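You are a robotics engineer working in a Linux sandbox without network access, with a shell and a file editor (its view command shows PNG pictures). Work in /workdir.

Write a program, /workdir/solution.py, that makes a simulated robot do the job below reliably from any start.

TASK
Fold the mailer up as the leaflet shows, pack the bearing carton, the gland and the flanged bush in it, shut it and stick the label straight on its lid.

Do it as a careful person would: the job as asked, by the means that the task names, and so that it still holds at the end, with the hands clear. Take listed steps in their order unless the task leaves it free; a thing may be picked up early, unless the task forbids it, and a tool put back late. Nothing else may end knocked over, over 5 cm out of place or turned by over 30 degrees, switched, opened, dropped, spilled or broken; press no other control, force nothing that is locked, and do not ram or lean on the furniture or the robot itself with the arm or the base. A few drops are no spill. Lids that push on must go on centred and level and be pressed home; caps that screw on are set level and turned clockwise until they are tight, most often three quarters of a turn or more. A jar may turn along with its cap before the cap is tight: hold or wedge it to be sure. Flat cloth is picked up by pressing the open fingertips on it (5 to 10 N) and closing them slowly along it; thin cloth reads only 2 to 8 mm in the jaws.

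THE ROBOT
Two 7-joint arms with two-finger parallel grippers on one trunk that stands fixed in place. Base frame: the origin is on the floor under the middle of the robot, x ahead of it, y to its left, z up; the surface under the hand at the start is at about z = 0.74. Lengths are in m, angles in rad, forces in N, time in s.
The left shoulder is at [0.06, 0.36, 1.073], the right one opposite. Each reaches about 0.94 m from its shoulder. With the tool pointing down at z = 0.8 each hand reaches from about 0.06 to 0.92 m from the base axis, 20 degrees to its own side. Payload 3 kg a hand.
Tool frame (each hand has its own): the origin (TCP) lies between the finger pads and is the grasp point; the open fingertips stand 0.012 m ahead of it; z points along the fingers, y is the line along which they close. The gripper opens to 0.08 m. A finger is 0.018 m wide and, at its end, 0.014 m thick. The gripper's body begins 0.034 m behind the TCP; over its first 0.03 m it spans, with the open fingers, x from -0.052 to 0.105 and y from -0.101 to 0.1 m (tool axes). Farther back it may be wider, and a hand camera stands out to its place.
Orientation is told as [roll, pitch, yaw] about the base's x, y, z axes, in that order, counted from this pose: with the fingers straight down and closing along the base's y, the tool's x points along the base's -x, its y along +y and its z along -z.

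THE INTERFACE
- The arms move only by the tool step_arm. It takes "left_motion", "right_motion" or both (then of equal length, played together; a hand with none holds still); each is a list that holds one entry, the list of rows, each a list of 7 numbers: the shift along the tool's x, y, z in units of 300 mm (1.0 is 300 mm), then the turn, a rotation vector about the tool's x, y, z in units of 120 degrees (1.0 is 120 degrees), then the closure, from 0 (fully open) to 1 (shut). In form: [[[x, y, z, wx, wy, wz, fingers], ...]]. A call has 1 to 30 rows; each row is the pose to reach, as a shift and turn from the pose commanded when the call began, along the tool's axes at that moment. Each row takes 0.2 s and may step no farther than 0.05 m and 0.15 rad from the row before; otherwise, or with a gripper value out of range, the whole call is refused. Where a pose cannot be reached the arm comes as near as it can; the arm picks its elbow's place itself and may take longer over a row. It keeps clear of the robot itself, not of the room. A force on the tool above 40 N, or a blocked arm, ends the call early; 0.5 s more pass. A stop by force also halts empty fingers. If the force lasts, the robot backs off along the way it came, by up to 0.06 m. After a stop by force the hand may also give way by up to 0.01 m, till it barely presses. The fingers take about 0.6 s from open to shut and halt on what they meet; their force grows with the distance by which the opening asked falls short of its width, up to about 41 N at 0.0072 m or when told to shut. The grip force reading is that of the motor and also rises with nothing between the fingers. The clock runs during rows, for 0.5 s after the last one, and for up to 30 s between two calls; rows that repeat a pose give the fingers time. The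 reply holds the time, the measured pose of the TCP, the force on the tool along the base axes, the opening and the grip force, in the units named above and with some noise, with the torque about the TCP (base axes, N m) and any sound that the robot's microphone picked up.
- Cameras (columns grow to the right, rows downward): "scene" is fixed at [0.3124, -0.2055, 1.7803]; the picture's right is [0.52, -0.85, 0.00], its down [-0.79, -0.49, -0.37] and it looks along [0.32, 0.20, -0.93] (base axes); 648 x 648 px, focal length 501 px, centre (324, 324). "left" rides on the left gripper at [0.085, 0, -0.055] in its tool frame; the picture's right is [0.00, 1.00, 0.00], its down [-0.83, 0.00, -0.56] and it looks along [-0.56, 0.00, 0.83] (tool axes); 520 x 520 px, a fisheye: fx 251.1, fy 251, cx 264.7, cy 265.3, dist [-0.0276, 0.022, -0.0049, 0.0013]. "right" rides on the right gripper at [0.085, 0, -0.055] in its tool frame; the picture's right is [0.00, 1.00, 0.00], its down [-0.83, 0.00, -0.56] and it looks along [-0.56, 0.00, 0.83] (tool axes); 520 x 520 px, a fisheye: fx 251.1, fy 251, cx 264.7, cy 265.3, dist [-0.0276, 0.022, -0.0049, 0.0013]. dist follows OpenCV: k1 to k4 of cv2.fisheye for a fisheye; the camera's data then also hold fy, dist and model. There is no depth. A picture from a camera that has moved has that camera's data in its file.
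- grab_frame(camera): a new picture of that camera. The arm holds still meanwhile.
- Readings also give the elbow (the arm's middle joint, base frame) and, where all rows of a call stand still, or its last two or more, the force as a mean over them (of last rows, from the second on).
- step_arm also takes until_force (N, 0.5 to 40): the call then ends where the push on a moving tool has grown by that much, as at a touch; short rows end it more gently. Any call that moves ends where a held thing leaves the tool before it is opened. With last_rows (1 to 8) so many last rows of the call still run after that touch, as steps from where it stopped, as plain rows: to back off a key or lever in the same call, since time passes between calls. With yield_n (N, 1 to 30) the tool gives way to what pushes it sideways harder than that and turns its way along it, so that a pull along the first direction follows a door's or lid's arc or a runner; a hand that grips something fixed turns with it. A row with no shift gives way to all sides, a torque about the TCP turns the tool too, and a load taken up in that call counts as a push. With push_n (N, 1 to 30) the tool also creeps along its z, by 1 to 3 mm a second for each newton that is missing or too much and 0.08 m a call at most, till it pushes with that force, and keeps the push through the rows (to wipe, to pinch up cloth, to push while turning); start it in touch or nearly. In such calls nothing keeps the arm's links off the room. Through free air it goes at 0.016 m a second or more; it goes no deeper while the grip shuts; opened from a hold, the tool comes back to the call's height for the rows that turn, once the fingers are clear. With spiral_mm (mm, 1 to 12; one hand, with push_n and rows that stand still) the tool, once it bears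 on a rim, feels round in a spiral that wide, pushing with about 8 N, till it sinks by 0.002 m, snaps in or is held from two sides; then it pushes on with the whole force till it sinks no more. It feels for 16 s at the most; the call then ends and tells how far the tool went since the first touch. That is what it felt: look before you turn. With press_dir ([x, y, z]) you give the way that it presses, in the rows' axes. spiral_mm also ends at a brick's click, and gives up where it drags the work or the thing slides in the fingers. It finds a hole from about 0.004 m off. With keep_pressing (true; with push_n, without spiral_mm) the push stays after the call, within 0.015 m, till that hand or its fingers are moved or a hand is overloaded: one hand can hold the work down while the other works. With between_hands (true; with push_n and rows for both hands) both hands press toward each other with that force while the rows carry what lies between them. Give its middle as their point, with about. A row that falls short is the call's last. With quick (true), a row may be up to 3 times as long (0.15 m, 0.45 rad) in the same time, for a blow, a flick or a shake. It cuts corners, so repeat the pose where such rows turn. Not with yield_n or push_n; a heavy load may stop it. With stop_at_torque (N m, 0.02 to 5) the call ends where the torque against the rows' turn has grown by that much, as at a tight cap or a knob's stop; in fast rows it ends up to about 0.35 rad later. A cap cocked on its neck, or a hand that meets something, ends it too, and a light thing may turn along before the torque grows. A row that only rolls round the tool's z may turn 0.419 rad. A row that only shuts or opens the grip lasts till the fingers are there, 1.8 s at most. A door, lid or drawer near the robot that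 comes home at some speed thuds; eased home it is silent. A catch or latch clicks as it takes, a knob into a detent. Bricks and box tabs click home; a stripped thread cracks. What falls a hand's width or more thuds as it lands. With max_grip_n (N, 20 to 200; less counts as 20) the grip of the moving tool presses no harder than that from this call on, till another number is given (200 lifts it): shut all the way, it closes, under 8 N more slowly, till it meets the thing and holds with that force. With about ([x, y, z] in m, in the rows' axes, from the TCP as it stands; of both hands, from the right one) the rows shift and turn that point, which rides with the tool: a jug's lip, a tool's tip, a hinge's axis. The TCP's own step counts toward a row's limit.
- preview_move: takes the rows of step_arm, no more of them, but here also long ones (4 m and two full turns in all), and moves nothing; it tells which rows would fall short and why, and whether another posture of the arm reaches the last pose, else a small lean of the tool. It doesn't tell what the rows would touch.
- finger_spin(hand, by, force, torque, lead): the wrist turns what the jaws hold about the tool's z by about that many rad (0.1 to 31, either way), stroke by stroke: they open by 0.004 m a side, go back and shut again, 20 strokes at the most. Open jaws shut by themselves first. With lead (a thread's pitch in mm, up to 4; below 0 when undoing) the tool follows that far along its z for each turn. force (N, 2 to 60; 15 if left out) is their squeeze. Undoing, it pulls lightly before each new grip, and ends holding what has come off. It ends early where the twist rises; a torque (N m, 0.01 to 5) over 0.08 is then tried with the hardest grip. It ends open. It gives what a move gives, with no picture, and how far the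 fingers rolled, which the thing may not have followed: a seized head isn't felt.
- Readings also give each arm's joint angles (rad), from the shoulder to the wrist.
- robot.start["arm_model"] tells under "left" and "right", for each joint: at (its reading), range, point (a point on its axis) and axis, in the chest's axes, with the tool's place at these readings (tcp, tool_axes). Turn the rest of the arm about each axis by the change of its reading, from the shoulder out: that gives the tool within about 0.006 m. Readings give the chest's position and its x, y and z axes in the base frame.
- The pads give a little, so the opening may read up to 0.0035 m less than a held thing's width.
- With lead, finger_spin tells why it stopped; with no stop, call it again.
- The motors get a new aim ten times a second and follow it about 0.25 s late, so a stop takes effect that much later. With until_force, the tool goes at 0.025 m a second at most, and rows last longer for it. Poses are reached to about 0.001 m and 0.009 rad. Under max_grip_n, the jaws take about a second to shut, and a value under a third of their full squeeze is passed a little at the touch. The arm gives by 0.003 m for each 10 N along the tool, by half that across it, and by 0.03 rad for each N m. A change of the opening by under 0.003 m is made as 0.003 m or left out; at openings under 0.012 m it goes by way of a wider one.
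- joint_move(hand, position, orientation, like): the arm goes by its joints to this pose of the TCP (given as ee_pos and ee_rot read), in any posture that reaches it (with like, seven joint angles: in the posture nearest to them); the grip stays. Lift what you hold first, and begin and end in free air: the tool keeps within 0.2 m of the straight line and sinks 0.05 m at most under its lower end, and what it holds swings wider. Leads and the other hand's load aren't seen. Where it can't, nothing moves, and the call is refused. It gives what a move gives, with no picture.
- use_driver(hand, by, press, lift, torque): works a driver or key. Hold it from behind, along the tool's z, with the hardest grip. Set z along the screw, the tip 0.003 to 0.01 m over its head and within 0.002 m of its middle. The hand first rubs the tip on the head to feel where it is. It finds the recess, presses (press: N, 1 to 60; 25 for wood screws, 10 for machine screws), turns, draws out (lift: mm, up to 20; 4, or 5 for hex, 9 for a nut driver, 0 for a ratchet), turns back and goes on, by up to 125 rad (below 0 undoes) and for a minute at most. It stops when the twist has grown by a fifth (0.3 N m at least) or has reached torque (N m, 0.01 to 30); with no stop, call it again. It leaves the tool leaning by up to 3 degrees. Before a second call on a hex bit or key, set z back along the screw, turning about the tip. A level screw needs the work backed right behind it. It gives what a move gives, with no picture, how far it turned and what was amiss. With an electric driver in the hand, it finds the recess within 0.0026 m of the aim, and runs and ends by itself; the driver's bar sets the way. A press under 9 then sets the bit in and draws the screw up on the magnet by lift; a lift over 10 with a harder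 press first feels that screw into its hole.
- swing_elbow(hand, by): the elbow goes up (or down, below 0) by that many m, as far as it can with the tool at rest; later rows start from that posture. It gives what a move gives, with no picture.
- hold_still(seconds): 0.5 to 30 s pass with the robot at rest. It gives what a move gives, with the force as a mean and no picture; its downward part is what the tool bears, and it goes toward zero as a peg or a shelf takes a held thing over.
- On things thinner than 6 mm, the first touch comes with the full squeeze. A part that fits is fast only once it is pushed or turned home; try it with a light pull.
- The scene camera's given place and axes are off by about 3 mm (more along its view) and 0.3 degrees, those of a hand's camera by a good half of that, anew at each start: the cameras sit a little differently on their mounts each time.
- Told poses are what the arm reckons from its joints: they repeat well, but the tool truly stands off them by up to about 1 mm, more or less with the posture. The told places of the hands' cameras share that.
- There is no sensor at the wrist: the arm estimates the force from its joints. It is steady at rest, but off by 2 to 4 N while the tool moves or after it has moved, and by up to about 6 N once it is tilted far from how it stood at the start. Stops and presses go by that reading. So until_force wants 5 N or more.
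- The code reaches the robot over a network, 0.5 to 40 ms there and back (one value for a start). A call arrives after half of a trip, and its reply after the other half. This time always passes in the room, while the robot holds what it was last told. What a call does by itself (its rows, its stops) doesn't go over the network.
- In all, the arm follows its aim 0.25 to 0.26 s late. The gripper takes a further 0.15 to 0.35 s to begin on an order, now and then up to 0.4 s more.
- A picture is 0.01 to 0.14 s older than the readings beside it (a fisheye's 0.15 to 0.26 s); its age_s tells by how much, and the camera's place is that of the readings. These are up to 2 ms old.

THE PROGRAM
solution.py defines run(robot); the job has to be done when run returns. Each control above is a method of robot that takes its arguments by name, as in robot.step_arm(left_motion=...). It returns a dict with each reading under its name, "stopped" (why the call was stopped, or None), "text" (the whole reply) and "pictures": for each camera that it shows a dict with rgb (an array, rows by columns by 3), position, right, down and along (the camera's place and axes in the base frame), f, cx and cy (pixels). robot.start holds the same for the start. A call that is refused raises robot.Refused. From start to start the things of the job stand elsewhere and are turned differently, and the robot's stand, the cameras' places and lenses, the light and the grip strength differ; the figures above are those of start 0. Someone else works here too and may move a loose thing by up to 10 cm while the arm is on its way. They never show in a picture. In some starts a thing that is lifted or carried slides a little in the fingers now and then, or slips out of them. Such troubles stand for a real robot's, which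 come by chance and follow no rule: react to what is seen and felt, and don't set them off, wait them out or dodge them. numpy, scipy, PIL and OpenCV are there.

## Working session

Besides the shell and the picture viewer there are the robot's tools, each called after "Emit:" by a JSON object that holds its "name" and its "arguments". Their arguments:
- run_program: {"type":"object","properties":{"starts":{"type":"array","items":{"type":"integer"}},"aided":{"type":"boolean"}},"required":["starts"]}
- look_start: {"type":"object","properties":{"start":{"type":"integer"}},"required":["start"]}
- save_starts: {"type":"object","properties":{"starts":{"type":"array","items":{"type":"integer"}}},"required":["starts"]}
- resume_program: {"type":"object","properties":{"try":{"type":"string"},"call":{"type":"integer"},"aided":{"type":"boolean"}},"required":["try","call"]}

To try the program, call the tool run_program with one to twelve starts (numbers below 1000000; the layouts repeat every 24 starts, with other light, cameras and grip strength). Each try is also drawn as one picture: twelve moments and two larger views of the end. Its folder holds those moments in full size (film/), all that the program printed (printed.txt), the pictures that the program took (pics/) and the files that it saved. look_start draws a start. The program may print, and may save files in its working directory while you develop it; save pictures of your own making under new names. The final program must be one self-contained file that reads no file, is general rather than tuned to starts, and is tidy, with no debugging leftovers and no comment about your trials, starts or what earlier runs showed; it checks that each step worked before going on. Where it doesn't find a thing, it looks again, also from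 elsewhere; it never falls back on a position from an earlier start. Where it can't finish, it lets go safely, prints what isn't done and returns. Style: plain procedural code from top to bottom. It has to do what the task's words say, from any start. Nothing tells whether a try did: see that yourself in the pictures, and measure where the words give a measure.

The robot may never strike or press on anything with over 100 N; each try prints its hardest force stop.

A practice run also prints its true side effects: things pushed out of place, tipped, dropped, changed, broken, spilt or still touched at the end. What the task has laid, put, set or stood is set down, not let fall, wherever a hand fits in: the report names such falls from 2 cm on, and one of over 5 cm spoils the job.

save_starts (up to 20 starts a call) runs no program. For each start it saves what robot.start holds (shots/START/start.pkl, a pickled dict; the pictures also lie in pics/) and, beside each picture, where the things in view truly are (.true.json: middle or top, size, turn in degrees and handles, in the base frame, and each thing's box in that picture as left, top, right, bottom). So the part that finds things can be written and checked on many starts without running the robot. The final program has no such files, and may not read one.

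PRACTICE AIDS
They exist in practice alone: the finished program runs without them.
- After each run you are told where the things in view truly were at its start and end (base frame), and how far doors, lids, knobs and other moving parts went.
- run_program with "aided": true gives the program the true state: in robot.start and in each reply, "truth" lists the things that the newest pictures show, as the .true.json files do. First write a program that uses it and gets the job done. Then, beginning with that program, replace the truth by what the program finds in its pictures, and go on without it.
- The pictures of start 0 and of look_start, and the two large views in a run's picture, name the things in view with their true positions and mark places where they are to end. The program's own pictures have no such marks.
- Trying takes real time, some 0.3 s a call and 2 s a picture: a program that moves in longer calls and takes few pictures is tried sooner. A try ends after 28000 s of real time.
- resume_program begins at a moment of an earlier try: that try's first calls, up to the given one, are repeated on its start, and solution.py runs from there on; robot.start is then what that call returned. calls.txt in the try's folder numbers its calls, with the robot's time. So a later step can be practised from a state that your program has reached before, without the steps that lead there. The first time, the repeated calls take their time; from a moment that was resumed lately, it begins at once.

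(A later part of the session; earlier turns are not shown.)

Emit:
{"name": "run_program", "arguments": {"starts": [263,264,265,266,267,268,269,270,271,272,281,284]}}

```text
start 263: the program ran to its end; ended at 767 s after 431 calls; force stops 0; side effects: none; picture: runs/178_start263/film.png
truly, at the start (base frame, m): mailer middle [0.43, -0.171, 0.741], turned -68.0 degrees; bearing carton middle [0.467, 0.119, 0.748], turned 156.0 degrees; mailer inside top [0.433, -0.17, 0.743], turned -68.0 degrees; gland middle [0.359, 0.158, 0.748], turned -62.0 degrees; flanged bush middle [0.305, 0.226, 0.749], turned -11.0 degrees; label middle [0.497, -0.522, 0.815], turned -87.0 degrees; label feeder middle [0.539, -0.519, 0.777], turned -87.0 degrees; mailer right inner wall middle [0.507, -0.358, 0.741], turned to 0.0 degrees (shut 90.0, open 0.0); mailer right wall top middle [0.493, -0.325, 0.741], turned to 0.0 degrees (shut 90.0, open 0.0); mailer right outer wall middle [0.48, -0.292, 0.741], turned to -0.0 degrees (shut 90.0, open 0.0); mailer right front ear middle [0.393, -0.318, 0.741], turned to -0.0 degrees (shut 90.0, open 0.0); mailer left lid wing middle [0.555, 0.001, 0.741], turned to 0.0 degrees (shut 90.0, open 0.0); mailer right back ear middle [0.559, -0.249, 0.741], turned to 0.0 degrees (shut 90.0, open 0.0); mailer left back ear middle [0.467, -0.025, 0.741], turned to 0.0 degrees (shut 90.0, open 0.0); mailer lid middle [0.597, -0.102, 0.741], turned to -0.0 degrees (shut 90.0, open 0.0); mailer left inner wall middle [0.352, 0.015, 0.741], turned to 0.0 degrees (shut 90.0, open 0.0)
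truly, at the end (base frame, m): mailer middle [0.477, 0.093, 0.741], turned -90.0 degrees; label middle [0.479, 0.089, 0.806], turned -91.0 degrees; label feeder middle [0.539, -0.519, 0.777], turned -87.0 degrees; mailer left wall top middle [0.477, 0.189, 0.807], turned to 89.1 degrees (shut 90.0, open 0.0); mailer left outer wall middle [0.477, 0.192, 0.774], turned to 89.6 degrees (shut 90.0, open 0.0); mailer left inner wall middle [0.477, 0.185, 0.775], turned to 90.3 degrees (shut 90.0, open 0.0); mailer left lid wing middle [0.478, 0.18, 0.78], turned to 90.9 degrees (shut 90.0, open 0.0); mailer lid middle [0.478, 0.093, 0.804], turned to 91.5 degrees (shut 90.0, open 0.0); mailer back wall middle [0.536, 0.093, 0.774], turned to 90.8 degrees (shut 90.0, open 0.0); mailer front wall middle [0.418, 0.093, 0.774], turned to 89.4 degrees (shut 90.0, open 0.0); mailer tuck flap middle [0.421, 0.093, 0.773], turned to 88.1 degrees (shut 90.0, open 0.0)
truly, parts that move: mailer right inner wall turns from 90 (shut) to 0 (open) degrees: 0 at the start, 0 to 112.3 on the way, 91.2 at the end; mailer right wall top turns from 90 (shut) to 0 (open) degrees: 0 at the start, 0 to 98.2 on the way, 88.2 at the end; mailer right outer wall turns from 90 (shut) to 0 (open) degrees: -0 at the start, -0 to 90.4 on the way, 89.6 at the end; mailer right front ear turns from 90 (shut) to 0 (open) degrees: -0 at the start, -13.7 to 168.6 on the way, 89.5 at the end; mailer left lid wing turns from 90 (shut) to 0 (open) degrees: 0 at the start, 0 to 172 on the way, 90.9 at the end; mailer right back ear turns from 90 (shut) to 0 (open) degrees: 0 at the start, 0 to 172 on the way, 89.5 at the end; mailer left back ear turns from 90 (shut) to 0 (open) degrees: 0 at the start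, 0 to 172 on the way, 89.5 at the end; mailer lid turns from 90 (shut) to 0 (open) degrees: -0 at the start, -2.1 to 91.5 on the way, 91.5 at the end
The mailer is folded, packed, shut and labelled.

start 264: the program ran to its end; ended at 726 s after 404 calls; force stops 0; side effects: none; picture: runs/178_start264/film.png
truly, at the start (base frame, m): mailer middle [0.538, -0.005, 0.741], turned -115.0 degrees; bearing carton middle [0.711, 0.175, 0.748], turned 6.0 degrees; mailer inside top [0.542, -0.007, 0.743], turned -115.0 degrees; gland middle [0.427, 0.275, 0.748], turned -87.0 degrees; flanged bush middle [0.621, 0.316, 0.749], turned 151.0 degrees; label middle [0.665, -0.417, 0.815], turned -54.0 degrees; mailer left front ear middle [0.508, 0.143, 0.741], turned to -0.0 degrees (shut 90.0, open 0.0); mailer right lid wing middle [0.657, -0.183, 0.741], turned to 0.0 degrees (shut 90.0, open 0.0); mailer right back ear middle [0.569, -0.153, 0.741], turned to 0.0 degrees (shut 90.0, open 0.0); mailer lid middle [0.703, -0.082, 0.741], turned to -0.0 degrees (shut 90.0, open 0.0); mailer left inner wall middle [0.624, 0.178, 0.741], turned to 0.0 degrees (shut 90.0, open 0.0); mailer left wall top middle [0.609, 0.146, 0.741], turned to 0.0 degrees (shut 90.0, open 0.0); mailer tuck flap middle [0.781, -0.118, 0.741], turned to -0.0 degrees (shut 90.0, open 0.0); mailer left outer wall middle [0.594, 0.114, 0.741], turned to -0.0 degrees (shut 90.0, open 0.0); mailer back wall middle [0.622, -0.044, 0.741], turned to -0.0 degrees (shut 90.0, open 0.0); label feeder middle [0.7, -0.392, 0.777], turned -54.0 degrees
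truly, at the end (base frame, m): mailer middle [0.482, 0.092, 0.741], turned -90.0 degrees; label middle [0.48, 0.088, 0.806], turned -91.0 degrees; mailer left wall top middle [0.482, 0.187, 0.807], turned to 88.5 degrees (shut 90.0, open 0.0); label feeder middle [0.7, -0.392, 0.777], turned -54.0 degrees; mailer left outer wall middle [0.482, 0.19, 0.774], turned to 89.6 degrees (shut 90.0, open 0.0); mailer left inner wall middle [0.482, 0.183, 0.775], turned to 90.8 degrees (shut 90.0, open 0.0); mailer left lid wing middle [0.483, 0.178, 0.78], turned to 91.3 degrees (shut 90.0, open 0.0); mailer lid middle [0.482, 0.092, 0.804], turned to 91.5 degrees (shut 90.0, open 0.0); mailer front wall middle [0.422, 0.092, 0.774], turned to 89.4 degrees (shut 90.0, open 0.0); mailer tuck flap middle [0.425, 0.092, 0.773], turned to 88.1 degrees (shut 90.0, open 0.0); mailer back wall middle [0.54, 0.091, 0.774], turned to 90.8 degrees (shut 90.0, open 0.0)
truly, parts that move: mailer left front ear turns from 90 (shut) to 0 (open) degrees: -0 at the start, -2.4 to 171.2 on the way, 89.5 at the end; mailer right lid wing turns from 90 (shut) to 0 (open) degrees: 0 at the start, 0 to 172 on the way, 103.2 at the end; mailer right back ear turns from 90 (shut) to 0 (open) degrees: 0 at the start, 0 to 172 on the way, 89.5 at the end; mailer lid turns from 90 (shut) to 0 (open) degrees: -0 at the start, -2.1 to 91.5 on the way, 91.5 at the end; mailer left inner wall turns from 90 (shut) to 0 (open) degrees: 0 at the start, 0 to 109.1 on the way, 90.8 at the end; mailer left wall top turns from 90 (shut) to 0 (open) degrees: 0 at the start, 0 to 99.1 on the way, 88.5 at the end; mailer tuck flap turns from 90 (shut) to 0 (open) degrees: -0 at the start, -0 to 115.9 on the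 way, 88.1 at the end; mailer left outer wall turns from 90 (shut) to 0 (open) degrees: -0 at the start, -0 to 90.4 on the way, 89.6 at the end
The mailer is folded, packed, shut and labelled.

start 265: the program ran to its end; ended at 340 s after 186 calls; force stops 1, the hardest at 40 N; side effects: none; picture: runs/178_start265/film.png
truly, at the start (base frame, m): mailer middle [0.579, -0.236, 0.741], turned -8.0 degrees; bearing carton middle [0.45, 0.166, 0.748], turned -34.0 degrees; mailer inside top [0.58, -0.232, 0.743], turned -8.0 degrees; gland middle [0.652, 0.284, 0.748], turned 131.0 degrees; flanged bush middle [0.396, 0.071, 0.749], turned 149.0 degrees; label middle [0.435, -0.415, 0.815], turned -119.0 degrees; mailer front wall middle [0.567, -0.326, 0.741], turned to 0.0 degrees (shut 90.0, open 0.0); mailer tuck flap middle [0.617, 0.029, 0.741], turned to -0.0 degrees (shut 90.0, open 0.0); label feeder middle [0.473, -0.436, 0.777], turned -119.0 degrees; mailer left lid wing middle [0.495, -0.04, 0.741], turned to 0.0 degrees (shut 90.0, open 0.0); mailer left front ear middle [0.447, -0.308, 0.741], turned to -0.0 degrees (shut 90.0, open 0.0); mailer lid middle [0.605, -0.056, 0.741], turned to -0.0 degrees (shut 90.0, open 0.0); mailer right front ear middle [0.687, -0.342, 0.741], turned to -0.0 degrees (shut 90.0, open 0.0); mailer left outer wall middle [0.45, -0.218, 0.741], turned to -0.0 degrees (shut 90.0, open 0.0); mailer right outer wall middle [0.709, -0.254, 0.741], turned to -0.0 degrees (shut 90.0, open 0.0); mailer back wall middle [0.592, -0.145, 0.741], turned to -0.0 degrees (shut 90.0, open 0.0)
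truly, at the end (base frame, m): mailer middle [0.489, 0.08, 0.741], turned -89.0 degrees; bearing carton middle [0.58, 0.42, 0.748], turned 5.0 degrees; mailer inside top [0.493, 0.08, 0.743], turned -89.0 degrees; gland middle [0.659, 0.341, 0.748], turned 148.0 degrees; flanged bush middle [0.401, 0.46, 0.749], turned -165.0 degrees; label middle [0.435, -0.415, 0.815], turned -119.0 degrees; label feeder middle [0.473, -0.436, 0.777], turned -119.0 degrees; mailer left inner wall middle [0.484, 0.26, 0.806], turned to 1.1 degrees (shut 90.0, open 0.0); mailer left wall top middle [0.485, 0.233, 0.783], turned to 1.0 degrees (shut 90.0, open 0.0); mailer left outer wall middle [0.486, 0.204, 0.761], turned to 37.6 degrees (shut 90.0, open 0.0); mailer left lid wing middle [0.632, 0.195, 0.829], turned to 0.7 degrees (shut 90.0, open 0.0); mailer left front ear middle [0.444, 0.176, 0.779], turned to 86.7 degrees (shut 90.0, open 0.0); mailer left back ear middle [0.548, 0.177, 0.782], turned to 89.9 degrees (shut 90.0, open 0.0); mailer right inner wall middle [0.494, -0.122, 0.743], turned to 0.3 degrees (shut 90.0, open 0.0); mailer lid middle [0.634, 0.084, 0.828], turned to -0.9 degrees (shut 90.0, open 0.0); mailer front wall middle [0.421, 0.079, 0.772], turned to 73.6 degrees (shut 90.0, open 0.0)
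truly, parts that move: mailer front wall turns from 90 (shut) to 0 (open) degrees: 0 at the start, 0 to 142.8 on the way, 73.6 at the end; mailer tuck flap turns from 90 (shut) to 0 (open) degrees: -0 at the start, -0 to -0 on the way, -0 at the end; mailer left lid wing turns from 90 (shut) to 0 (open) degrees: 0 at the start, 0 to 1.4 on the way, 0.7 at the end; mailer left front ear turns from 90 (shut) to 0 (open) degrees: -0 at the start, -3.7 to 168.4 on the way, 86.7 at the end; mailer lid turns from 90 (shut) to 0 (open) degrees: -0 at the start, -0.9 to 0.1 on the way, -0.9 at the end; mailer right front ear turns from 90 (shut) to 0 (open) degrees: -0 at the start, -16.7 to 172 on the way, 88 at the end; mailer left outer wall turns from 90 (shut) to 0 (open) degrees: -0 at the start, -0 to 84.8 on the way, 37.6 at the end; mailer right outer wall turns from 90 (shut) to 0 (open) degrees: -0 at the start, -0.1 to 7.3 on the way, 0.4 at the end
Stopped, as a move was stopped: stopped in row 11 (left hand): the force on the tool passed its limit at 40 N (the readings are from after the stop); the commanded pose is now the measured one. Not done: folding the mailer up, packing the parts, shutting the lid, sticking the label on.

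start 266: the program ran to its end; ended at 715 s after 407 calls; force stops 0; side effects: none; picture: runs/178_start266/film.png
truly, at the start (base frame, m): mailer middle [0.526, 0.071, 0.741], turned -106.0 degrees; bearing carton middle [0.702, 0.279, 0.748], turned 161.0 degrees; mailer inside top [0.53, 0.07, 0.743], turned -106.0 degrees; gland middle [0.41, 0.23, 0.748], turned 16.0 degrees; flanged bush middle [0.549, 0.328, 0.749], turned 136.0 degrees; label middle [0.701, -0.293, 0.815], turned -100.0 degrees; mailer left front ear middle [0.474, 0.213, 0.741], turned to -0.0 degrees (shut 90.0, open 0.0); mailer left wall top middle [0.573, 0.231, 0.741], turned to 0.0 degrees (shut 90.0, open 0.0); mailer left inner wall middle [0.583, 0.265, 0.741], turned to 0.0 degrees (shut 90.0, open 0.0); mailer left outer wall middle [0.563, 0.197, 0.741], turned to -0.0 degrees (shut 90.0, open 0.0); mailer front wall middle [0.439, 0.097, 0.741], turned to 0.0 degrees (shut 90.0, open 0.0); mailer left back ear middle [0.647, 0.162, 0.741], turned to 0.0 degrees (shut 90.0, open 0.0); mailer right lid wing middle [0.669, -0.087, 0.741], turned to 0.0 degrees (shut 90.0, open 0.0); label feeder middle [0.743, -0.301, 0.777], turned -100.0 degrees; mailer right back ear middle [0.578, -0.071, 0.741], turned to 0.0 degrees (shut 90.0, open 0.0); mailer back wall middle [0.614, 0.045, 0.741], turned to -0.0 degrees (shut 90.0, open 0.0)
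truly, at the end (base frame, m): mailer middle [0.419, 0.102, 0.741], turned -96.0 degrees; mailer inside top [0.423, 0.101, 0.743], turned -96.0 degrees; gland middle [0.39, 0.155, 0.751], turned 26.0 degrees; label middle [0.415, 0.099, 0.806], turned -96.0 degrees; mailer left wall top middle [0.428, 0.197, 0.807], turned to 88.3 degrees (shut 90.0, open 0.0); mailer left outer wall middle [0.428, 0.2, 0.774], turned to 89.6 degrees (shut 90.0, open 0.0); mailer left lid wing middle [0.428, 0.188, 0.78], turned to 90.0 degrees (shut 90.0, open 0.0); mailer left inner wall middle [0.428, 0.193, 0.775], turned to 91.0 degrees (shut 90.0, open 0.0); label feeder middle [0.743, -0.301, 0.777], turned -100.0 degrees; mailer lid middle [0.419, 0.102, 0.804], turned to 91.5 degrees (shut 90.0, open 0.0); mailer back wall middle [0.477, 0.096, 0.774], turned to 90.8 degrees (shut 90.0, open 0.0); mailer tuck flap middle [0.363, 0.107, 0.773], turned to 88.1 degrees (shut 90.0, open 0.0); mailer front wall middle [0.36, 0.108, 0.774], turned to 89.4 degrees (shut 90.0, open 0.0)
truly, parts that move: mailer left front ear turns from 90 (shut) to 0 (open) degrees: -0 at the start, -3.3 to 170 on the way, 89.5 at the end; mailer left wall top turns from 90 (shut) to 0 (open) degrees: 0 at the start, 0 to 98.3 on the way, 88.3 at the end; mailer left inner wall turns from 90 (shut) to 0 (open) degrees: 0 at the start, 0 to 109.3 on the way, 91 at the end; mailer left outer wall turns from 90 (shut) to 0 (open) degrees: -0 at the start, -0 to 90.4 on the way, 89.6 at the end; mailer front wall turns from 90 (shut) to 0 (open) degrees: 0 at the start, 0 to 142.8 on the way, 89.4 at the end; mailer left back ear turns from 90 (shut) to 0 (open) degrees: 0 at the start, 0 to 172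 on the way, 89.5 at the end; mailer right lid wing turns from 90 (shut) to 0 (open) degrees: 0 at the start, 0 to 172 on the way, 103.1 at the end; mailer right back ear turns from 90 (shut) to 0 (open) degrees: 0 at the start, 0 to 172 on the way, 89.5 at the end
The mailer is folded, packed, shut and labelled.

start 267: the program ran to its end; ended at 706 s after 409 calls; force stops 1, the hardest at 46 N; side effects: none; picture: runs/178_start267/film.png
truly, at the start (base frame, m): mailer middle [0.42, -0.025, 0.741], turned -78.0 degrees; bearing carton middle [0.373, 0.286, 0.748], turned 179.0 degrees; mailer inside top [0.424, -0.024, 0.743], turned -78.0 degrees; gland middle [0.671, 0.185, 0.748], turned 23.0 degrees; flanged bush middle [0.461, 0.268, 0.749], turned -13.0 degrees; label middle [0.624, -0.402, 0.815], turned -85.0 degrees; mailer right back ear middle [0.534, -0.125, 0.741], turned to 0.0 degrees (shut 90.0, open 0.0); mailer right inner wall middle [0.463, -0.223, 0.741], turned to 0.0 degrees (shut 90.0, open 0.0); mailer right wall top middle [0.455, -0.188, 0.741], turned to 0.0 degrees (shut 90.0, open 0.0); mailer right lid wing middle [0.622, -0.096, 0.741], turned to 0.0 degrees (shut 90.0, open 0.0); label feeder middle [0.666, -0.399, 0.777], turned -85.0 degrees; mailer right outer wall middle [0.448, -0.153, 0.741], turned to -0.0 degrees (shut 90.0, open 0.0); mailer back wall middle [0.51, -0.006, 0.741], turned to -0.0 degrees (shut 90.0, open 0.0); mailer right front ear middle [0.358, -0.162, 0.741], turned to -0.0 degrees (shut 90.0, open 0.0); mailer lid middle [0.598, 0.013, 0.741], turned to -0.0 degrees (shut 90.0, open 0.0); leaflet middle [0.877, -0.103, 0.873], turned -90.0 degrees
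truly, at the end (base frame, m): mailer middle [0.481, 0.096, 0.741], turned -90.0 degrees; label middle [0.481, 0.093, 0.806], turned -91.0 degrees; label feeder middle [0.666, -0.399, 0.777], turned -85.0 degrees; mailer left wall top middle [0.481, 0.191, 0.807], turned to 89.2 degrees (shut 90.0, open 0.0); mailer left outer wall middle [0.481, 0.195, 0.774], turned to 89.6 degrees (shut 90.0, open 0.0); mailer left lid wing middle [0.482, 0.183, 0.78], turned to 90.2 degrees (shut 90.0, open 0.0); mailer left inner wall middle [0.481, 0.188, 0.775], turned to 90.1 degrees (shut 90.0, open 0.0); mailer lid middle [0.482, 0.096, 0.804], turned to 91.5 degrees (shut 90.0, open 0.0); mailer back wall middle [0.54, 0.097, 0.774], turned to 90.8 degrees (shut 90.0, open 0.0); mailer front wall middle [0.422, 0.096, 0.774], turned to 89.4 degrees (shut 90.0, open 0.0); mailer tuck flap middle [0.425, 0.096, 0.773], turned to 88.1 degrees (shut 90.0, open 0.0)
truly, parts that move: mailer right back ear turns from 90 (shut) to 0 (open) degrees: 0 at the start, 0 to 172 on the way, 89.5 at the end; mailer right inner wall turns from 90 (shut) to 0 (open) degrees: 0 at the start, 0 to 110.7 on the way, 90.3 at the end; mailer right wall top turns from 90 (shut) to 0 (open) degrees: 0 at the start, 0 to 99.2 on the way, 89.1 at the end; mailer right lid wing turns from 90 (shut) to 0 (open) degrees: 0 at the start, 0 to 172 on the way, 103.2 at the end; mailer right outer wall turns from 90 (shut) to 0 (open) degrees: -0 at the start, -0 to 90.4 on the way, 89.6 at the end; mailer back wall turns from 90 (shut) to 0 (open) degrees: -0 at the start, -0 to 91.5 on the way, 90.8 at the end; mailer right front ear turns from 90 (shut) to 0 (open) degrees: -0 at the start, -19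 to 171.4 on the way, 89.5 at the end; mailer lid turns from 90 (shut) to 0 (open) degrees: -0 at the start, -2.5 to 91.5 on the way, 91.5 at the end
The mailer is folded, packed, shut and labelled.

start 268: the program ran to its end; ended at 696 s after 399 calls; force stops 0; side effects: none; picture: runs/178_start268/film.png
truly, at the start (base frame, m): mailer middle [0.451, -0.084, 0.741], turned -91.0 degrees; bearing carton middle [0.571, 0.138, 0.748], turned 106.0 degrees; mailer inside top [0.455, -0.084, 0.743], turned -91.0 degrees; gland middle [0.397, 0.25, 0.748], turned 152.0 degrees; flanged bush middle [0.311, 0.153, 0.749], turned 173.0 degrees; label middle [0.534, -0.365, 0.815], turned -95.0 degrees; label feeder middle [0.576, -0.369, 0.777], turned -95.0 degrees; mailer right lid wing middle [0.631, -0.199, 0.741], turned to 0.0 degrees (shut 90.0, open 0.0); mailer right back ear middle [0.539, -0.207, 0.741], turned to 0.0 degrees (shut 90.0, open 0.0); mailer right inner wall middle [0.447, -0.286, 0.741], turned to 0.0 degrees (shut 90.0, open 0.0); mailer right wall top middle [0.447, -0.25, 0.741], turned to 0.0 degrees (shut 90.0, open 0.0); mailer right outer wall middle [0.448, -0.215, 0.741], turned to -0.0 degrees (shut 90.0, open 0.0); leaflet middle [0.861, -0.158, 0.873], turned -94.0 degrees; mailer lid middle [0.633, -0.088, 0.741], turned to -0.0 degrees (shut 90.0, open 0.0); mailer left inner wall middle [0.456, 0.118, 0.741], turned to 0.0 degrees (shut 90.0, open 0.0); mailer back wall middle [0.543, -0.086, 0.741], turned to -0.0 degrees (shut 90.0, open 0.0)
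truly, at the end (base frame, m): mailer middle [0.472, 0.092, 0.741], turned -90.0 degrees; label middle [0.473, 0.092, 0.806], turned -90.0 degrees; label feeder middle [0.576, -0.369, 0.777], turned -95.0 degrees; mailer left wall top middle [0.473, 0.188, 0.807], turned to 88.5 degrees (shut 90.0, open 0.0); mailer left outer wall middle [0.473, 0.191, 0.774], turned to 89.6 degrees (shut 90.0, open 0.0); mailer left inner wall middle [0.473, 0.184, 0.775], turned to 90.9 degrees (shut 90.0, open 0.0); mailer left lid wing middle [0.474, 0.179, 0.78], turned to 91.1 degrees (shut 90.0, open 0.0); mailer lid middle [0.473, 0.092, 0.804], turned to 91.5 degrees (shut 90.0, open 0.0); mailer back wall middle [0.531, 0.092, 0.774], turned to 90.8 degrees (shut 90.0, open 0.0); mailer front wall middle [0.413, 0.093, 0.774], turned to 89.4 degrees (shut 90.0, open 0.0); mailer tuck flap middle [0.416, 0.093, 0.773], turned to 88.1 degrees (shut 90.0, open 0.0)
truly, parts that move: mailer right lid wing turns from 90 (shut) to 0 (open) degrees: 0 at the start, 0 to 172 on the way, 103.2 at the end; mailer right back ear turns from 90 (shut) to 0 (open) degrees: 0 at the start, 0 to 172 on the way, 89.5 at the end; mailer right inner wall turns from 90 (shut) to 0 (open) degrees: 0 at the start, 0 to 108.2 on the way, 91 at the end; mailer right wall top turns from 90 (shut) to 0 (open) degrees: 0 at the start, 0 to 98.3 on the way, 88.4 at the end; mailer right outer wall turns from 90 (shut) to 0 (open) degrees: -0 at the start, -0 to 90.4 on the way, 89.6 at the end; mailer lid turns from 90 (shut) to 0 (open) degrees: -0 at the start, -2.1 to 91.5 on the way, 91.5 at the end; mailer left inner wall turns from 90 (shut) to 0 (open) degrees: 0 at the start, 0 to 110 on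 the way, 90.9 at the end; mailer back wall turns from 90 (shut) to 0 (open) degrees: -0 at the start, -0 to 91.2 on the way, 90.8 at the end
The mailer is folded, packed, shut and labelled.

start 269: the program ran to its end; ended at 796 s after 431 calls; force stops 1, the hardest at 40 N; side effects: none; picture: runs/178_start269/film.png
truly, at the start (base frame, m): mailer middle [0.602, -0.041, 0.742], turned 98.0 degrees; bearing carton middle [0.725, 0.402, 0.748], turned 92.0 degrees; mailer inside top [0.598, -0.042, 0.743], turned 98.0 degrees; gland middle [0.616, 0.238, 0.748], turned -158.0 degrees; flanged bush middle [0.48, 0.274, 0.749], turned -9.0 degrees; label middle [0.556, -0.374, 0.815], turned -63.0 degrees; mailer left back ear middle [0.53, -0.174, 0.742], turned to 0.0 degrees (shut 90.0, open 0.0); mailer left outer wall middle [0.62, -0.171, 0.742], turned to 0.1 degrees (shut 90.0, open 0.0); mailer left wall top middle [0.625, -0.206, 0.742], turned to -0.0 degrees (shut 90.0, open 0.0); mailer right inner wall middle [0.574, 0.159, 0.742], turned to 0.0 degrees (shut 90.0, open 0.0); mailer left inner wall middle [0.63, -0.241, 0.742], turned to -0.0 degrees (shut 90.0, open 0.0); mailer back wall middle [0.511, -0.054, 0.742], turned to -0.0 degrees (shut 90.0, open 0.0); mailer left lid wing middle [0.437, -0.177, 0.742], turned to 0.0 degrees (shut 90.0, open 0.0); mailer right wall top middle [0.579, 0.124, 0.742], turned to -0.0 degrees (shut 90.0, open 0.0); label feeder middle [0.595, -0.355, 0.777], turned -63.0 degrees; mailer left front ear middle [0.708, -0.149, 0.742], turned to 0.0 degrees (shut 90.0, open 0.0)
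truly, at the end (base frame, m): label middle [0.531, 0.095, 0.806], turned -90.0 degrees; label feeder middle [0.595, -0.355, 0.777], turned -63.0 degrees; mailer left wall top middle [0.534, 0.192, 0.807], turned to 80.8 degrees (shut 90.0, open 0.0); mailer left outer wall middle [0.534, 0.196, 0.774], turned to 89.6 degrees (shut 90.0, open 0.0); mailer left inner wall middle [0.534, 0.188, 0.776], turned to 98.4 degrees (shut 90.0, open 0.0); mailer left lid wing middle [0.535, 0.184, 0.78], turned to 90.1 degrees (shut 90.0, open 0.0); mailer lid middle [0.534, 0.097, 0.804], turned to 91.5 degrees (shut 90.0, open 0.0); mailer front wall middle [0.474, 0.097, 0.774], turned to 89.3 degrees (shut 90.0, open 0.0); mailer tuck flap middle [0.477, 0.097, 0.773], turned to 88.1 degrees (shut 90.0, open 0.0); mailer back wall middle [0.592, 0.097, 0.774], turned to 90.8 degrees (shut 90.0, open 0.0)
truly, parts that move: mailer left back ear turns from 90 (shut) to 0 (open) degrees: 0 at the start, 0 to 172 on the way, 89.5 at the end; mailer left outer wall turns from 90 (shut) to 0 (open) degrees: 0.1 at the start, 0 to 90.4 on the way, 89.6 at the end; mailer left wall top turns from 90 (shut) to 0 (open) degrees: -0 at the start, -0 to 99 on the way, 80.8 at the end; mailer right inner wall turns from 90 (shut) to 0 (open) degrees: 0 at the start, 0 to 109.6 on the way, 90.6 at the end; mailer left inner wall turns from 90 (shut) to 0 (open) degrees: -0 at the start, -0 to 113.9 on the way, 98.4 at the end; mailer back wall turns from 90 (shut) to 0 (open) degrees: -0 at the start, -0 to 91.2 on the way, 90.8 at the end; mailer left lid wing turns from 90 (shut) to 0 (open) degrees: 0 at the start, 0 to 172 on the way, 90.1 at the end; mailer right wall top turns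 from 90 (shut) to 0 (open) degrees: -0 at the start, -0 to 98.9 on the way, 88.7 at the end
The mailer is folded, packed, shut and labelled.

start 270: the program ran to its end; ended at 763 s after 445 calls; force stops 1, the hardest at 40 N; side effects: none; picture: runs/178_start270/film.png
truly, at the start (base frame, m): mailer middle [0.609, -0.037, 0.741], turned -23.0 degrees; bearing carton middle [0.514, 0.452, 0.748], turned -117.0 degrees; mailer inside top [0.611, -0.033, 0.743], turned -23.0 degrees; gland middle [0.642, 0.343, 0.748], turned -142.0 degrees; flanged bush middle [0.501, 0.258, 0.749], turned -94.0 degrees; label middle [0.665, -0.33, 0.815], turned -58.0 degrees; mailer front wall middle [0.574, -0.121, 0.741], turned to 0.0 degrees (shut 90.0, open 0.0); mailer left front ear middle [0.462, -0.073, 0.741], turned to -0.0 degrees (shut 90.0, open 0.0); mailer left outer wall middle [0.488, 0.014, 0.741], turned to -0.0 degrees (shut 90.0, open 0.0); mailer right front ear middle [0.686, -0.167, 0.741], turned to -0.0 degrees (shut 90.0, open 0.0); mailer left wall top middle [0.455, 0.028, 0.741], turned to -0.0 degrees (shut 90.0, open 0.0); mailer right outer wall middle [0.73, -0.088, 0.741], turned to -0.0 degrees (shut 90.0, open 0.0); mailer back wall middle [0.645, 0.047, 0.741], turned to -0.0 degrees (shut 90.0, open 0.0); mailer left inner wall middle [0.423, 0.042, 0.741], turned to -0.0 degrees (shut 90.0, open 0.0); label feeder middle [0.702, -0.307, 0.777], turned -58.0 degrees; mailer left back ear middle [0.532, 0.093, 0.741], turned to 0.0 degrees (shut 90.0, open 0.0)
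truly, at the end (base frame, m): label middle [0.524, 0.119, 0.806], turned -91.0 degrees; mailer left wall top middle [0.526, 0.218, 0.807], turned to 86.7 degrees (shut 90.0, open 0.0); mailer left outer wall middle [0.526, 0.221, 0.774], turned to 89.6 degrees (shut 90.0, open 0.0); mailer left lid wing middle [0.527, 0.209, 0.78], turned to 90.2 degrees (shut 90.0, open 0.0); label feeder middle [0.702, -0.307, 0.777], turned -59.0 degrees; mailer lid middle [0.525, 0.122, 0.804], turned to 91.5 degrees (shut 90.0, open 0.0); mailer front wall middle [0.465, 0.123, 0.774], turned to 89.4 degrees (shut 90.0, open 0.0); mailer tuck flap middle [0.468, 0.123, 0.773], turned to 88.1 degrees (shut 90.0, open 0.0); mailer back wall middle [0.583, 0.121, 0.774], turned to 90.8 degrees (shut 90.0, open 0.0); mailer right wall top middle [0.523, 0.027, 0.807], turned to 88.8 degrees (shut 90.0, open 0.0)
truly, parts that move: mailer front wall turns from 90 (shut) to 0 (open) degrees: 0 at the start, 0 to 142.6 on the way, 89.4 at the end; mailer left front ear turns from 90 (shut) to 0 (open) degrees: -0 at the start, -2.9 to 168.1 on the way, 89.5 at the end; mailer left outer wall turns from 90 (shut) to 0 (open) degrees: -0 at the start, -0 to 90.4 on the way, 89.6 at the end; mailer right front ear turns from 90 (shut) to 0 (open) degrees: -0 at the start, -16.2 to 170 on the way, 89.5 at the end; mailer left wall top turns from 90 (shut) to 0 (open) degrees: -0 at the start, -0 to 98.4 on the way, 86.7 at the end; mailer right outer wall turns from 90 (shut) to 0 (open) degrees: -0 at the start, -0 to 90.4 on the way, 89.6 at the end; mailer back wall turns from 90 (shut) to 0 (open) degrees: -0 at the start, -0 to 91.2 on the way, 90.8 at the end; mailer left inner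 wall turns from 90 (shut) to 0 (open) degrees: -0 at the start, -0 to 109.9 on the way, 92.7 at the end
The mailer is folded, packed, shut and labelled.

start 271: the program ran to its end; ended at 737 s after 414 calls; force stops 0; side effects: none; picture: runs/178_start271/film.png
truly, at the start (base frame, m): mailer middle [0.478, 0.029, 0.741], turned -155.0 degrees; bearing carton middle [0.515, 0.269, 0.748], turned 4.0 degrees; mailer inside top [0.48, 0.025, 0.743], turned -155.0 degrees; gland middle [0.583, 0.348, 0.748], turned -145.0 degrees; flanged bush middle [0.41, 0.2, 0.749], turned 53.0 degrees; label middle [0.452, -0.41, 0.815], turned -89.0 degrees; mailer lid middle [0.554, -0.136, 0.741], turned to -0.0 degrees (shut 90.0, open 0.0); mailer right lid wing middle [0.454, -0.183, 0.741], turned to 0.0 degrees (shut 90.0, open 0.0); mailer tuck flap middle [0.59, -0.214, 0.741], turned to -0.0 degrees (shut 90.0, open 0.0); mailer back wall middle [0.517, -0.054, 0.741], turned to -0.0 degrees (shut 90.0, open 0.0); mailer right back ear middle [0.406, -0.104, 0.741], turned to 0.0 degrees (shut 90.0, open 0.0); mailer left lid wing middle [0.655, -0.09, 0.741], turned to 0.0 degrees (shut 90.0, open 0.0); mailer left front ear middle [0.55, 0.162, 0.741], turned to -0.0 degrees (shut 90.0, open 0.0); mailer left back ear middle [0.626, -0.002, 0.741], turned to 0.0 degrees (shut 90.0, open 0.0); mailer right outer wall middle [0.359, -0.026, 0.741], turned to -0.0 degrees (shut 90.0, open 0.0); label feeder middle [0.495, -0.409, 0.777], turned -89.0 degrees
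truly, at the end (base frame, m): label middle [0.49, 0.093, 0.806], turned -91.0 degrees; label feeder middle [0.495, -0.409, 0.777], turned -89.0 degrees; mailer left wall top middle [0.492, 0.188, 0.807], turned to 89.6 degrees (shut 90.0, open 0.0); mailer left outer wall middle [0.492, 0.192, 0.774], turned to 89.6 degrees (shut 90.0, open 0.0); mailer left inner wall middle [0.492, 0.184, 0.775], turned to 89.8 degrees (shut 90.0, open 0.0); mailer left lid wing middle [0.493, 0.18, 0.78], turned to 90.9 degrees (shut 90.0, open 0.0); mailer lid middle [0.492, 0.093, 0.804], turned to 91.5 degrees (shut 90.0, open 0.0); mailer front wall middle [0.432, 0.093, 0.774], turned to 89.4 degrees (shut 90.0, open 0.0); mailer tuck flap middle [0.435, 0.093, 0.773], turned to 88.1 degrees (shut 90.0, open 0.0); mailer back wall middle [0.55, 0.093, 0.774], turned to 90.8 degrees (shut 90.0, open 0.0)
truly, parts that move: mailer lid turns from 90 (shut) to 0 (open) degrees: -0 at the start, -2.5 to 91.5 on the way, 91.5 at the end; mailer right lid wing turns from 90 (shut) to 0 (open) degrees: 0 at the start, 0 to 172 on the way, 103.2 at the end; mailer tuck flap turns from 90 (shut) to 0 (open) degrees: -0 at the start, -0 to 114.8 on the way, 88.1 at the end; mailer back wall turns from 90 (shut) to 0 (open) degrees: -0 at the start, -0 to 91.2 on the way, 90.8 at the end; mailer right back ear turns from 90 (shut) to 0 (open) degrees: 0 at the start, 0 to 172 on the way, 89.5 at the end; mailer left lid wing turns from 90 (shut) to 0 (open) degrees: 0 at the start, 0 to 172 on the way, 90.9 at the end; mailer left front ear turns from 90 (shut) to 0 (open) degrees: -0 at the start, -3.6 to 171.9 on the way, 89.5 at the end; mailer left back ear turns from 90 (shut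) to 0 (open) degrees: 0 at the start, 0 to 172 on the way, 89.5 at the end
The mailer is folded, packed, shut and labelled.

start 272: the program ran to its end; ended at 693 s after 392 calls; force stops 0; side effects: none; picture: runs/178_start272/film.png
truly, at the start (base frame, m): mailer middle [0.374, -0.058, 0.741], turned -84.0 degrees; bearing carton middle [0.39, 0.258, 0.748], turned -103.0 degrees; mailer inside top [0.378, -0.058, 0.743], turned -84.0 degrees; gland middle [0.36, 0.349, 0.748], turned -136.0 degrees; flanged bush middle [0.485, 0.229, 0.749], turned -106.0 degrees; label middle [0.595, -0.417, 0.815], turned -64.0 degrees; mailer left lid wing middle [0.543, 0.073, 0.741], turned to 0.0 degrees (shut 90.0, open 0.0); mailer left inner wall middle [0.352, 0.143, 0.741], turned to 0.0 degrees (shut 90.0, open 0.0); mailer left back ear middle [0.45, 0.072, 0.741], turned to 0.0 degrees (shut 90.0, open 0.0); mailer right lid wing middle [0.567, -0.148, 0.741], turned to 0.0 degrees (shut 90.0, open 0.0); mailer left wall top middle [0.355, 0.108, 0.741], turned to 0.0 degrees (shut 90.0, open 0.0); leaflet middle [0.868, -0.099, 0.873], turned -94.0 degrees; label feeder middle [0.633, -0.398, 0.777], turned -64.0 degrees; mailer left outer wall middle [0.359, 0.072, 0.741], turned to -0.0 degrees (shut 90.0, open 0.0); mailer right back ear middle [0.477, -0.169, 0.741], turned to 0.0 degrees (shut 90.0, open 0.0); mailer tuck flap middle [0.64, -0.028, 0.741], turned to -0.0 degrees (shut 90.0, open 0.0)
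truly, at the end (base frame, m): mailer middle [0.475, 0.089, 0.741], turned -92.0 degrees; label middle [0.478, 0.089, 0.806], turned -92.0 degrees; label feeder middle [0.633, -0.398, 0.777], turned -64.0 degrees; mailer left wall top middle [0.478, 0.184, 0.807], turned to 89.5 degrees (shut 90.0, open 0.0); mailer left outer wall middle [0.478, 0.188, 0.774], turned to 89.6 degrees (shut 90.0, open 0.0); mailer left inner wall middle [0.478, 0.181, 0.775], turned to 89.8 degrees (shut 90.0, open 0.0); mailer left lid wing middle [0.479, 0.176, 0.78], turned to 90.4 degrees (shut 90.0, open 0.0); mailer lid middle [0.476, 0.089, 0.804], turned to 91.5 degrees (shut 90.0, open 0.0); mailer front wall middle [0.416, 0.091, 0.774], turned to 89.4 degrees (shut 90.0, open 0.0); mailer tuck flap middle [0.419, 0.091, 0.773], turned to 88.1 degrees (shut 90.0, open 0.0); mailer back wall middle [0.534, 0.088, 0.774], turned to 90.8 degrees (shut 90.0, open 0.0)
truly, parts that move: mailer left lid wing turns from 90 (shut) to 0 (open) degrees: 0 at the start, 0 to 172 on the way, 90.4 at the end; mailer left inner wall turns from 90 (shut) to 0 (open) degrees: 0 at the start, 0 to 108.8 on the way, 89.8 at the end; mailer left back ear turns from 90 (shut) to 0 (open) degrees: 0 at the start, 0 to 172 on the way, 89.5 at the end; mailer right lid wing turns from 90 (shut) to 0 (open) degrees: 0 at the start, 0 to 172 on the way, 103.2 at the end; mailer left wall top turns from 90 (shut) to 0 (open) degrees: 0 at the start, 0 to 98.3 on the way, 89.5 at the end; mailer left outer wall turns from 90 (shut) to 0 (open) degrees: -0 at the start, -0 to 90.4 on the way, 89.6 at the end; mailer right back ear turns from 90 (shut) to 0 (open) degrees: 0 at the start, 0 to 172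 on the way, 89.5 at the end; mailer tuck flap turns from 90 (shut) to 0 (open) degrees: -0 at the start, -0 to 114.6 on the way, 88.1 at the end
The mailer is folded, packed, shut and labelled.

start 281: the program ran to its end; ended at 715 s after 411 calls; force stops 0; side effects: none; picture: runs/178_start281/film.png
truly, at the start (base frame, m): mailer middle [0.562, 0.043, 0.741], turned 65.0 degrees; bearing carton middle [0.637, 0.348, 0.748], turned -13.0 degrees; mailer inside top [0.558, 0.045, 0.743], turned 65.0 degrees; gland middle [0.537, 0.324, 0.748], turned 132.0 degrees; flanged bush middle [0.425, 0.409, 0.749], turned -149.0 degrees; label middle [0.55, -0.332, 0.815], turned -100.0 degrees; mailer left front ear middle [0.591, -0.105, 0.741], turned to -0.0 degrees (shut 90.0, open 0.0); label feeder middle [0.592, -0.339, 0.777], turned -100.0 degrees; mailer left outer wall middle [0.506, -0.075, 0.741], turned to -0.0 degrees (shut 90.0, open 0.0); mailer front wall middle [0.644, 0.004, 0.741], turned to 0.0 degrees (shut 90.0, open 0.0); mailer left wall top middle [0.49, -0.108, 0.741], turned to 0.0 degrees (shut 90.0, open 0.0); mailer left inner wall middle [0.475, -0.139, 0.741], turned to 0.0 degrees (shut 90.0, open 0.0); mailer right inner wall middle [0.648, 0.226, 0.741], turned to 0.0 degrees (shut 90.0, open 0.0); mailer right lid wing middle [0.445, 0.222, 0.741], turned to 0.0 degrees (shut 90.0, open 0.0); mailer right back ear middle [0.532, 0.191, 0.741], turned to 0.0 degrees (shut 90.0, open 0.0); mailer right wall top middle [0.633, 0.194, 0.741], turned to 0.0 degrees (shut 90.0, open 0.0)
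truly, at the end (base frame, m): label middle [0.487, 0.106, 0.806], turned -91.0 degrees; label feeder middle [0.592, -0.339, 0.777], turned -100.0 degrees; mailer left wall top middle [0.489, 0.202, 0.807], turned to 89.3 degrees (shut 90.0, open 0.0); mailer left outer wall middle [0.49, 0.206, 0.774], turned to 89.6 degrees (shut 90.0, open 0.0); mailer left lid wing middle [0.49, 0.194, 0.78], turned to 90.3 degrees (shut 90.0, open 0.0); mailer left inner wall middle [0.489, 0.199, 0.775], turned to 90.0 degrees (shut 90.0, open 0.0); mailer lid middle [0.487, 0.107, 0.804], turned to 91.5 degrees (shut 90.0, open 0.0); mailer front wall middle [0.427, 0.109, 0.774], turned to 89.3 degrees (shut 90.0, open 0.0); mailer tuck flap middle [0.43, 0.109, 0.773], turned to 88.1 degrees (shut 90.0, open 0.0); mailer back wall middle [0.544, 0.105, 0.774], turned to 90.8 degrees (shut 90.0, open 0.0)
truly, parts that move: mailer left front ear turns from 90 (shut) to 0 (open) degrees: -0 at the start, -1.6 to 169.8 on the way, 89.5 at the end; mailer left outer wall turns from 90 (shut) to 0 (open) degrees: -0 at the start, -0 to 90.4 on the way, 89.6 at the end; mailer front wall turns from 90 (shut) to 0 (open) degrees: 0 at the start, 0 to 142.1 on the way, 89.3 at the end; mailer left wall top turns from 90 (shut) to 0 (open) degrees: 0 at the start, 0 to 99.1 on the way, 89.3 at the end; mailer left inner wall turns from 90 (shut) to 0 (open) degrees: 0 at the start, 0 to 108 on the way, 90 at the end; mailer right inner wall turns from 90 (shut) to 0 (open) degrees: 0 at the start, 0 to 111.6 on the way, 91.1 at the end; mailer right lid wing turns from 90 (shut) to 0 (open) degrees: 0 at the start, 0 to 172 on the way, 103.2 at the end; mailer right back ear turns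 from 90 (shut) to 0 (open) degrees: 0 at the start, 0 to 172 on the way, 89.5 at the end
The mailer is folded, packed, shut and labelled.

start 284: the program ran to its end; ended at 683 s after 391 calls; force stops 0; side effects: none; picture: runs/178_start284/film.png
truly, at the start (base frame, m): mailer middle [0.426, 0.038, 0.741], turned -83.0 degrees; bearing carton middle [0.613, 0.299, 0.748], turned -71.0 degrees; mailer inside top [0.43, 0.038, 0.743], turned -83.0 degrees; gland middle [0.432, 0.329, 0.748], turned 111.0 degrees; flanged bush middle [0.533, 0.238, 0.749], turned 59.0 degrees; label middle [0.569, -0.331, 0.815], turned -104.0 degrees; mailer right lid wing middle [0.62, -0.05, 0.741], turned to 0.0 degrees (shut 90.0, open 0.0); mailer right back ear middle [0.531, -0.071, 0.741], turned to 0.0 degrees (shut 90.0, open 0.0); leaflet middle [0.875, -0.052, 0.873], turned -103.0 degrees; label feeder middle [0.611, -0.342, 0.777], turned -104.0 degrees; mailer lid middle [0.606, 0.06, 0.741], turned to -0.0 degrees (shut 90.0, open 0.0); mailer right inner wall middle [0.451, -0.163, 0.741], turned to 0.0 degrees (shut 90.0, open 0.0); mailer right wall top middle [0.447, -0.128, 0.741], turned to 0.0 degrees (shut 90.0, open 0.0); mailer right outer wall middle [0.442, -0.092, 0.741], turned to -0.0 degrees (shut 90.0, open 0.0); mailer tuck flap middle [0.692, 0.071, 0.741], turned to -0.0 degrees (shut 90.0, open 0.0); mailer back wall middle [0.517, 0.049, 0.741], turned to -0.0 degrees (shut 90.0, open 0.0)
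truly, at the end (base frame, m): label middle [0.486, 0.11, 0.806], turned -91.0 degrees; label feeder middle [0.611, -0.342, 0.777], turned -104.0 degrees; mailer left wall top middle [0.487, 0.206, 0.807], turned to 89.3 degrees (shut 90.0, open 0.0); mailer left outer wall middle [0.487, 0.21, 0.774], turned to 89.6 degrees (shut 90.0, open 0.0); mailer left lid wing middle [0.488, 0.198, 0.78], turned to 90.4 degrees (shut 90.0, open 0.0); mailer lid middle [0.486, 0.111, 0.804], turned to 91.5 degrees (shut 90.0, open 0.0); mailer front wall middle [0.426, 0.112, 0.774], turned to 89.3 degrees (shut 90.0, open 0.0); mailer tuck flap middle [0.429, 0.112, 0.773], turned to 88.1 degrees (shut 90.0, open 0.0); mailer back wall middle [0.544, 0.11, 0.774], turned to 90.8 degrees (shut 90.0, open 0.0); mailer right wall top middle [0.484, 0.016, 0.807], turned to 88.8 degrees (shut 90.0, open 0.0)
truly, parts that move: mailer right lid wing turns from 90 (shut) to 0 (open) degrees: 0 at the start, 0 to 172 on the way, 103.2 at the end; mailer right back ear turns from 90 (shut) to 0 (open) degrees: 0 at the start, 0 to 172 on the way, 89.5 at the end; mailer lid turns from 90 (shut) to 0 (open) degrees: -0 at the start, -2.2 to 91.5 on the way, 91.5 at the end; mailer right inner wall turns from 90 (shut) to 0 (open) degrees: 0 at the start, 0 to 109.2 on the way, 90.5 at the end; mailer right wall top turns from 90 (shut) to 0 (open) degrees: 0 at the start, 0 to 99.1 on the way, 88.8 at the end; mailer right outer wall turns from 90 (shut) to 0 (open) degrees: -0 at the start, -0.1 to 90.4 on the way, 89.6 at the end; mailer tuck flap turns from 90 (shut) to 0 (open) degrees: -0 at the start, -0 to 114.8 on the way, 88.1 at the end; mailer back wall turns from 90 (shut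) to 0 (open) degrees: -0 at the start, -0 to 91.2 on the way, 90.8 at the end
The mailer is folded, packed, shut and labelled.
```

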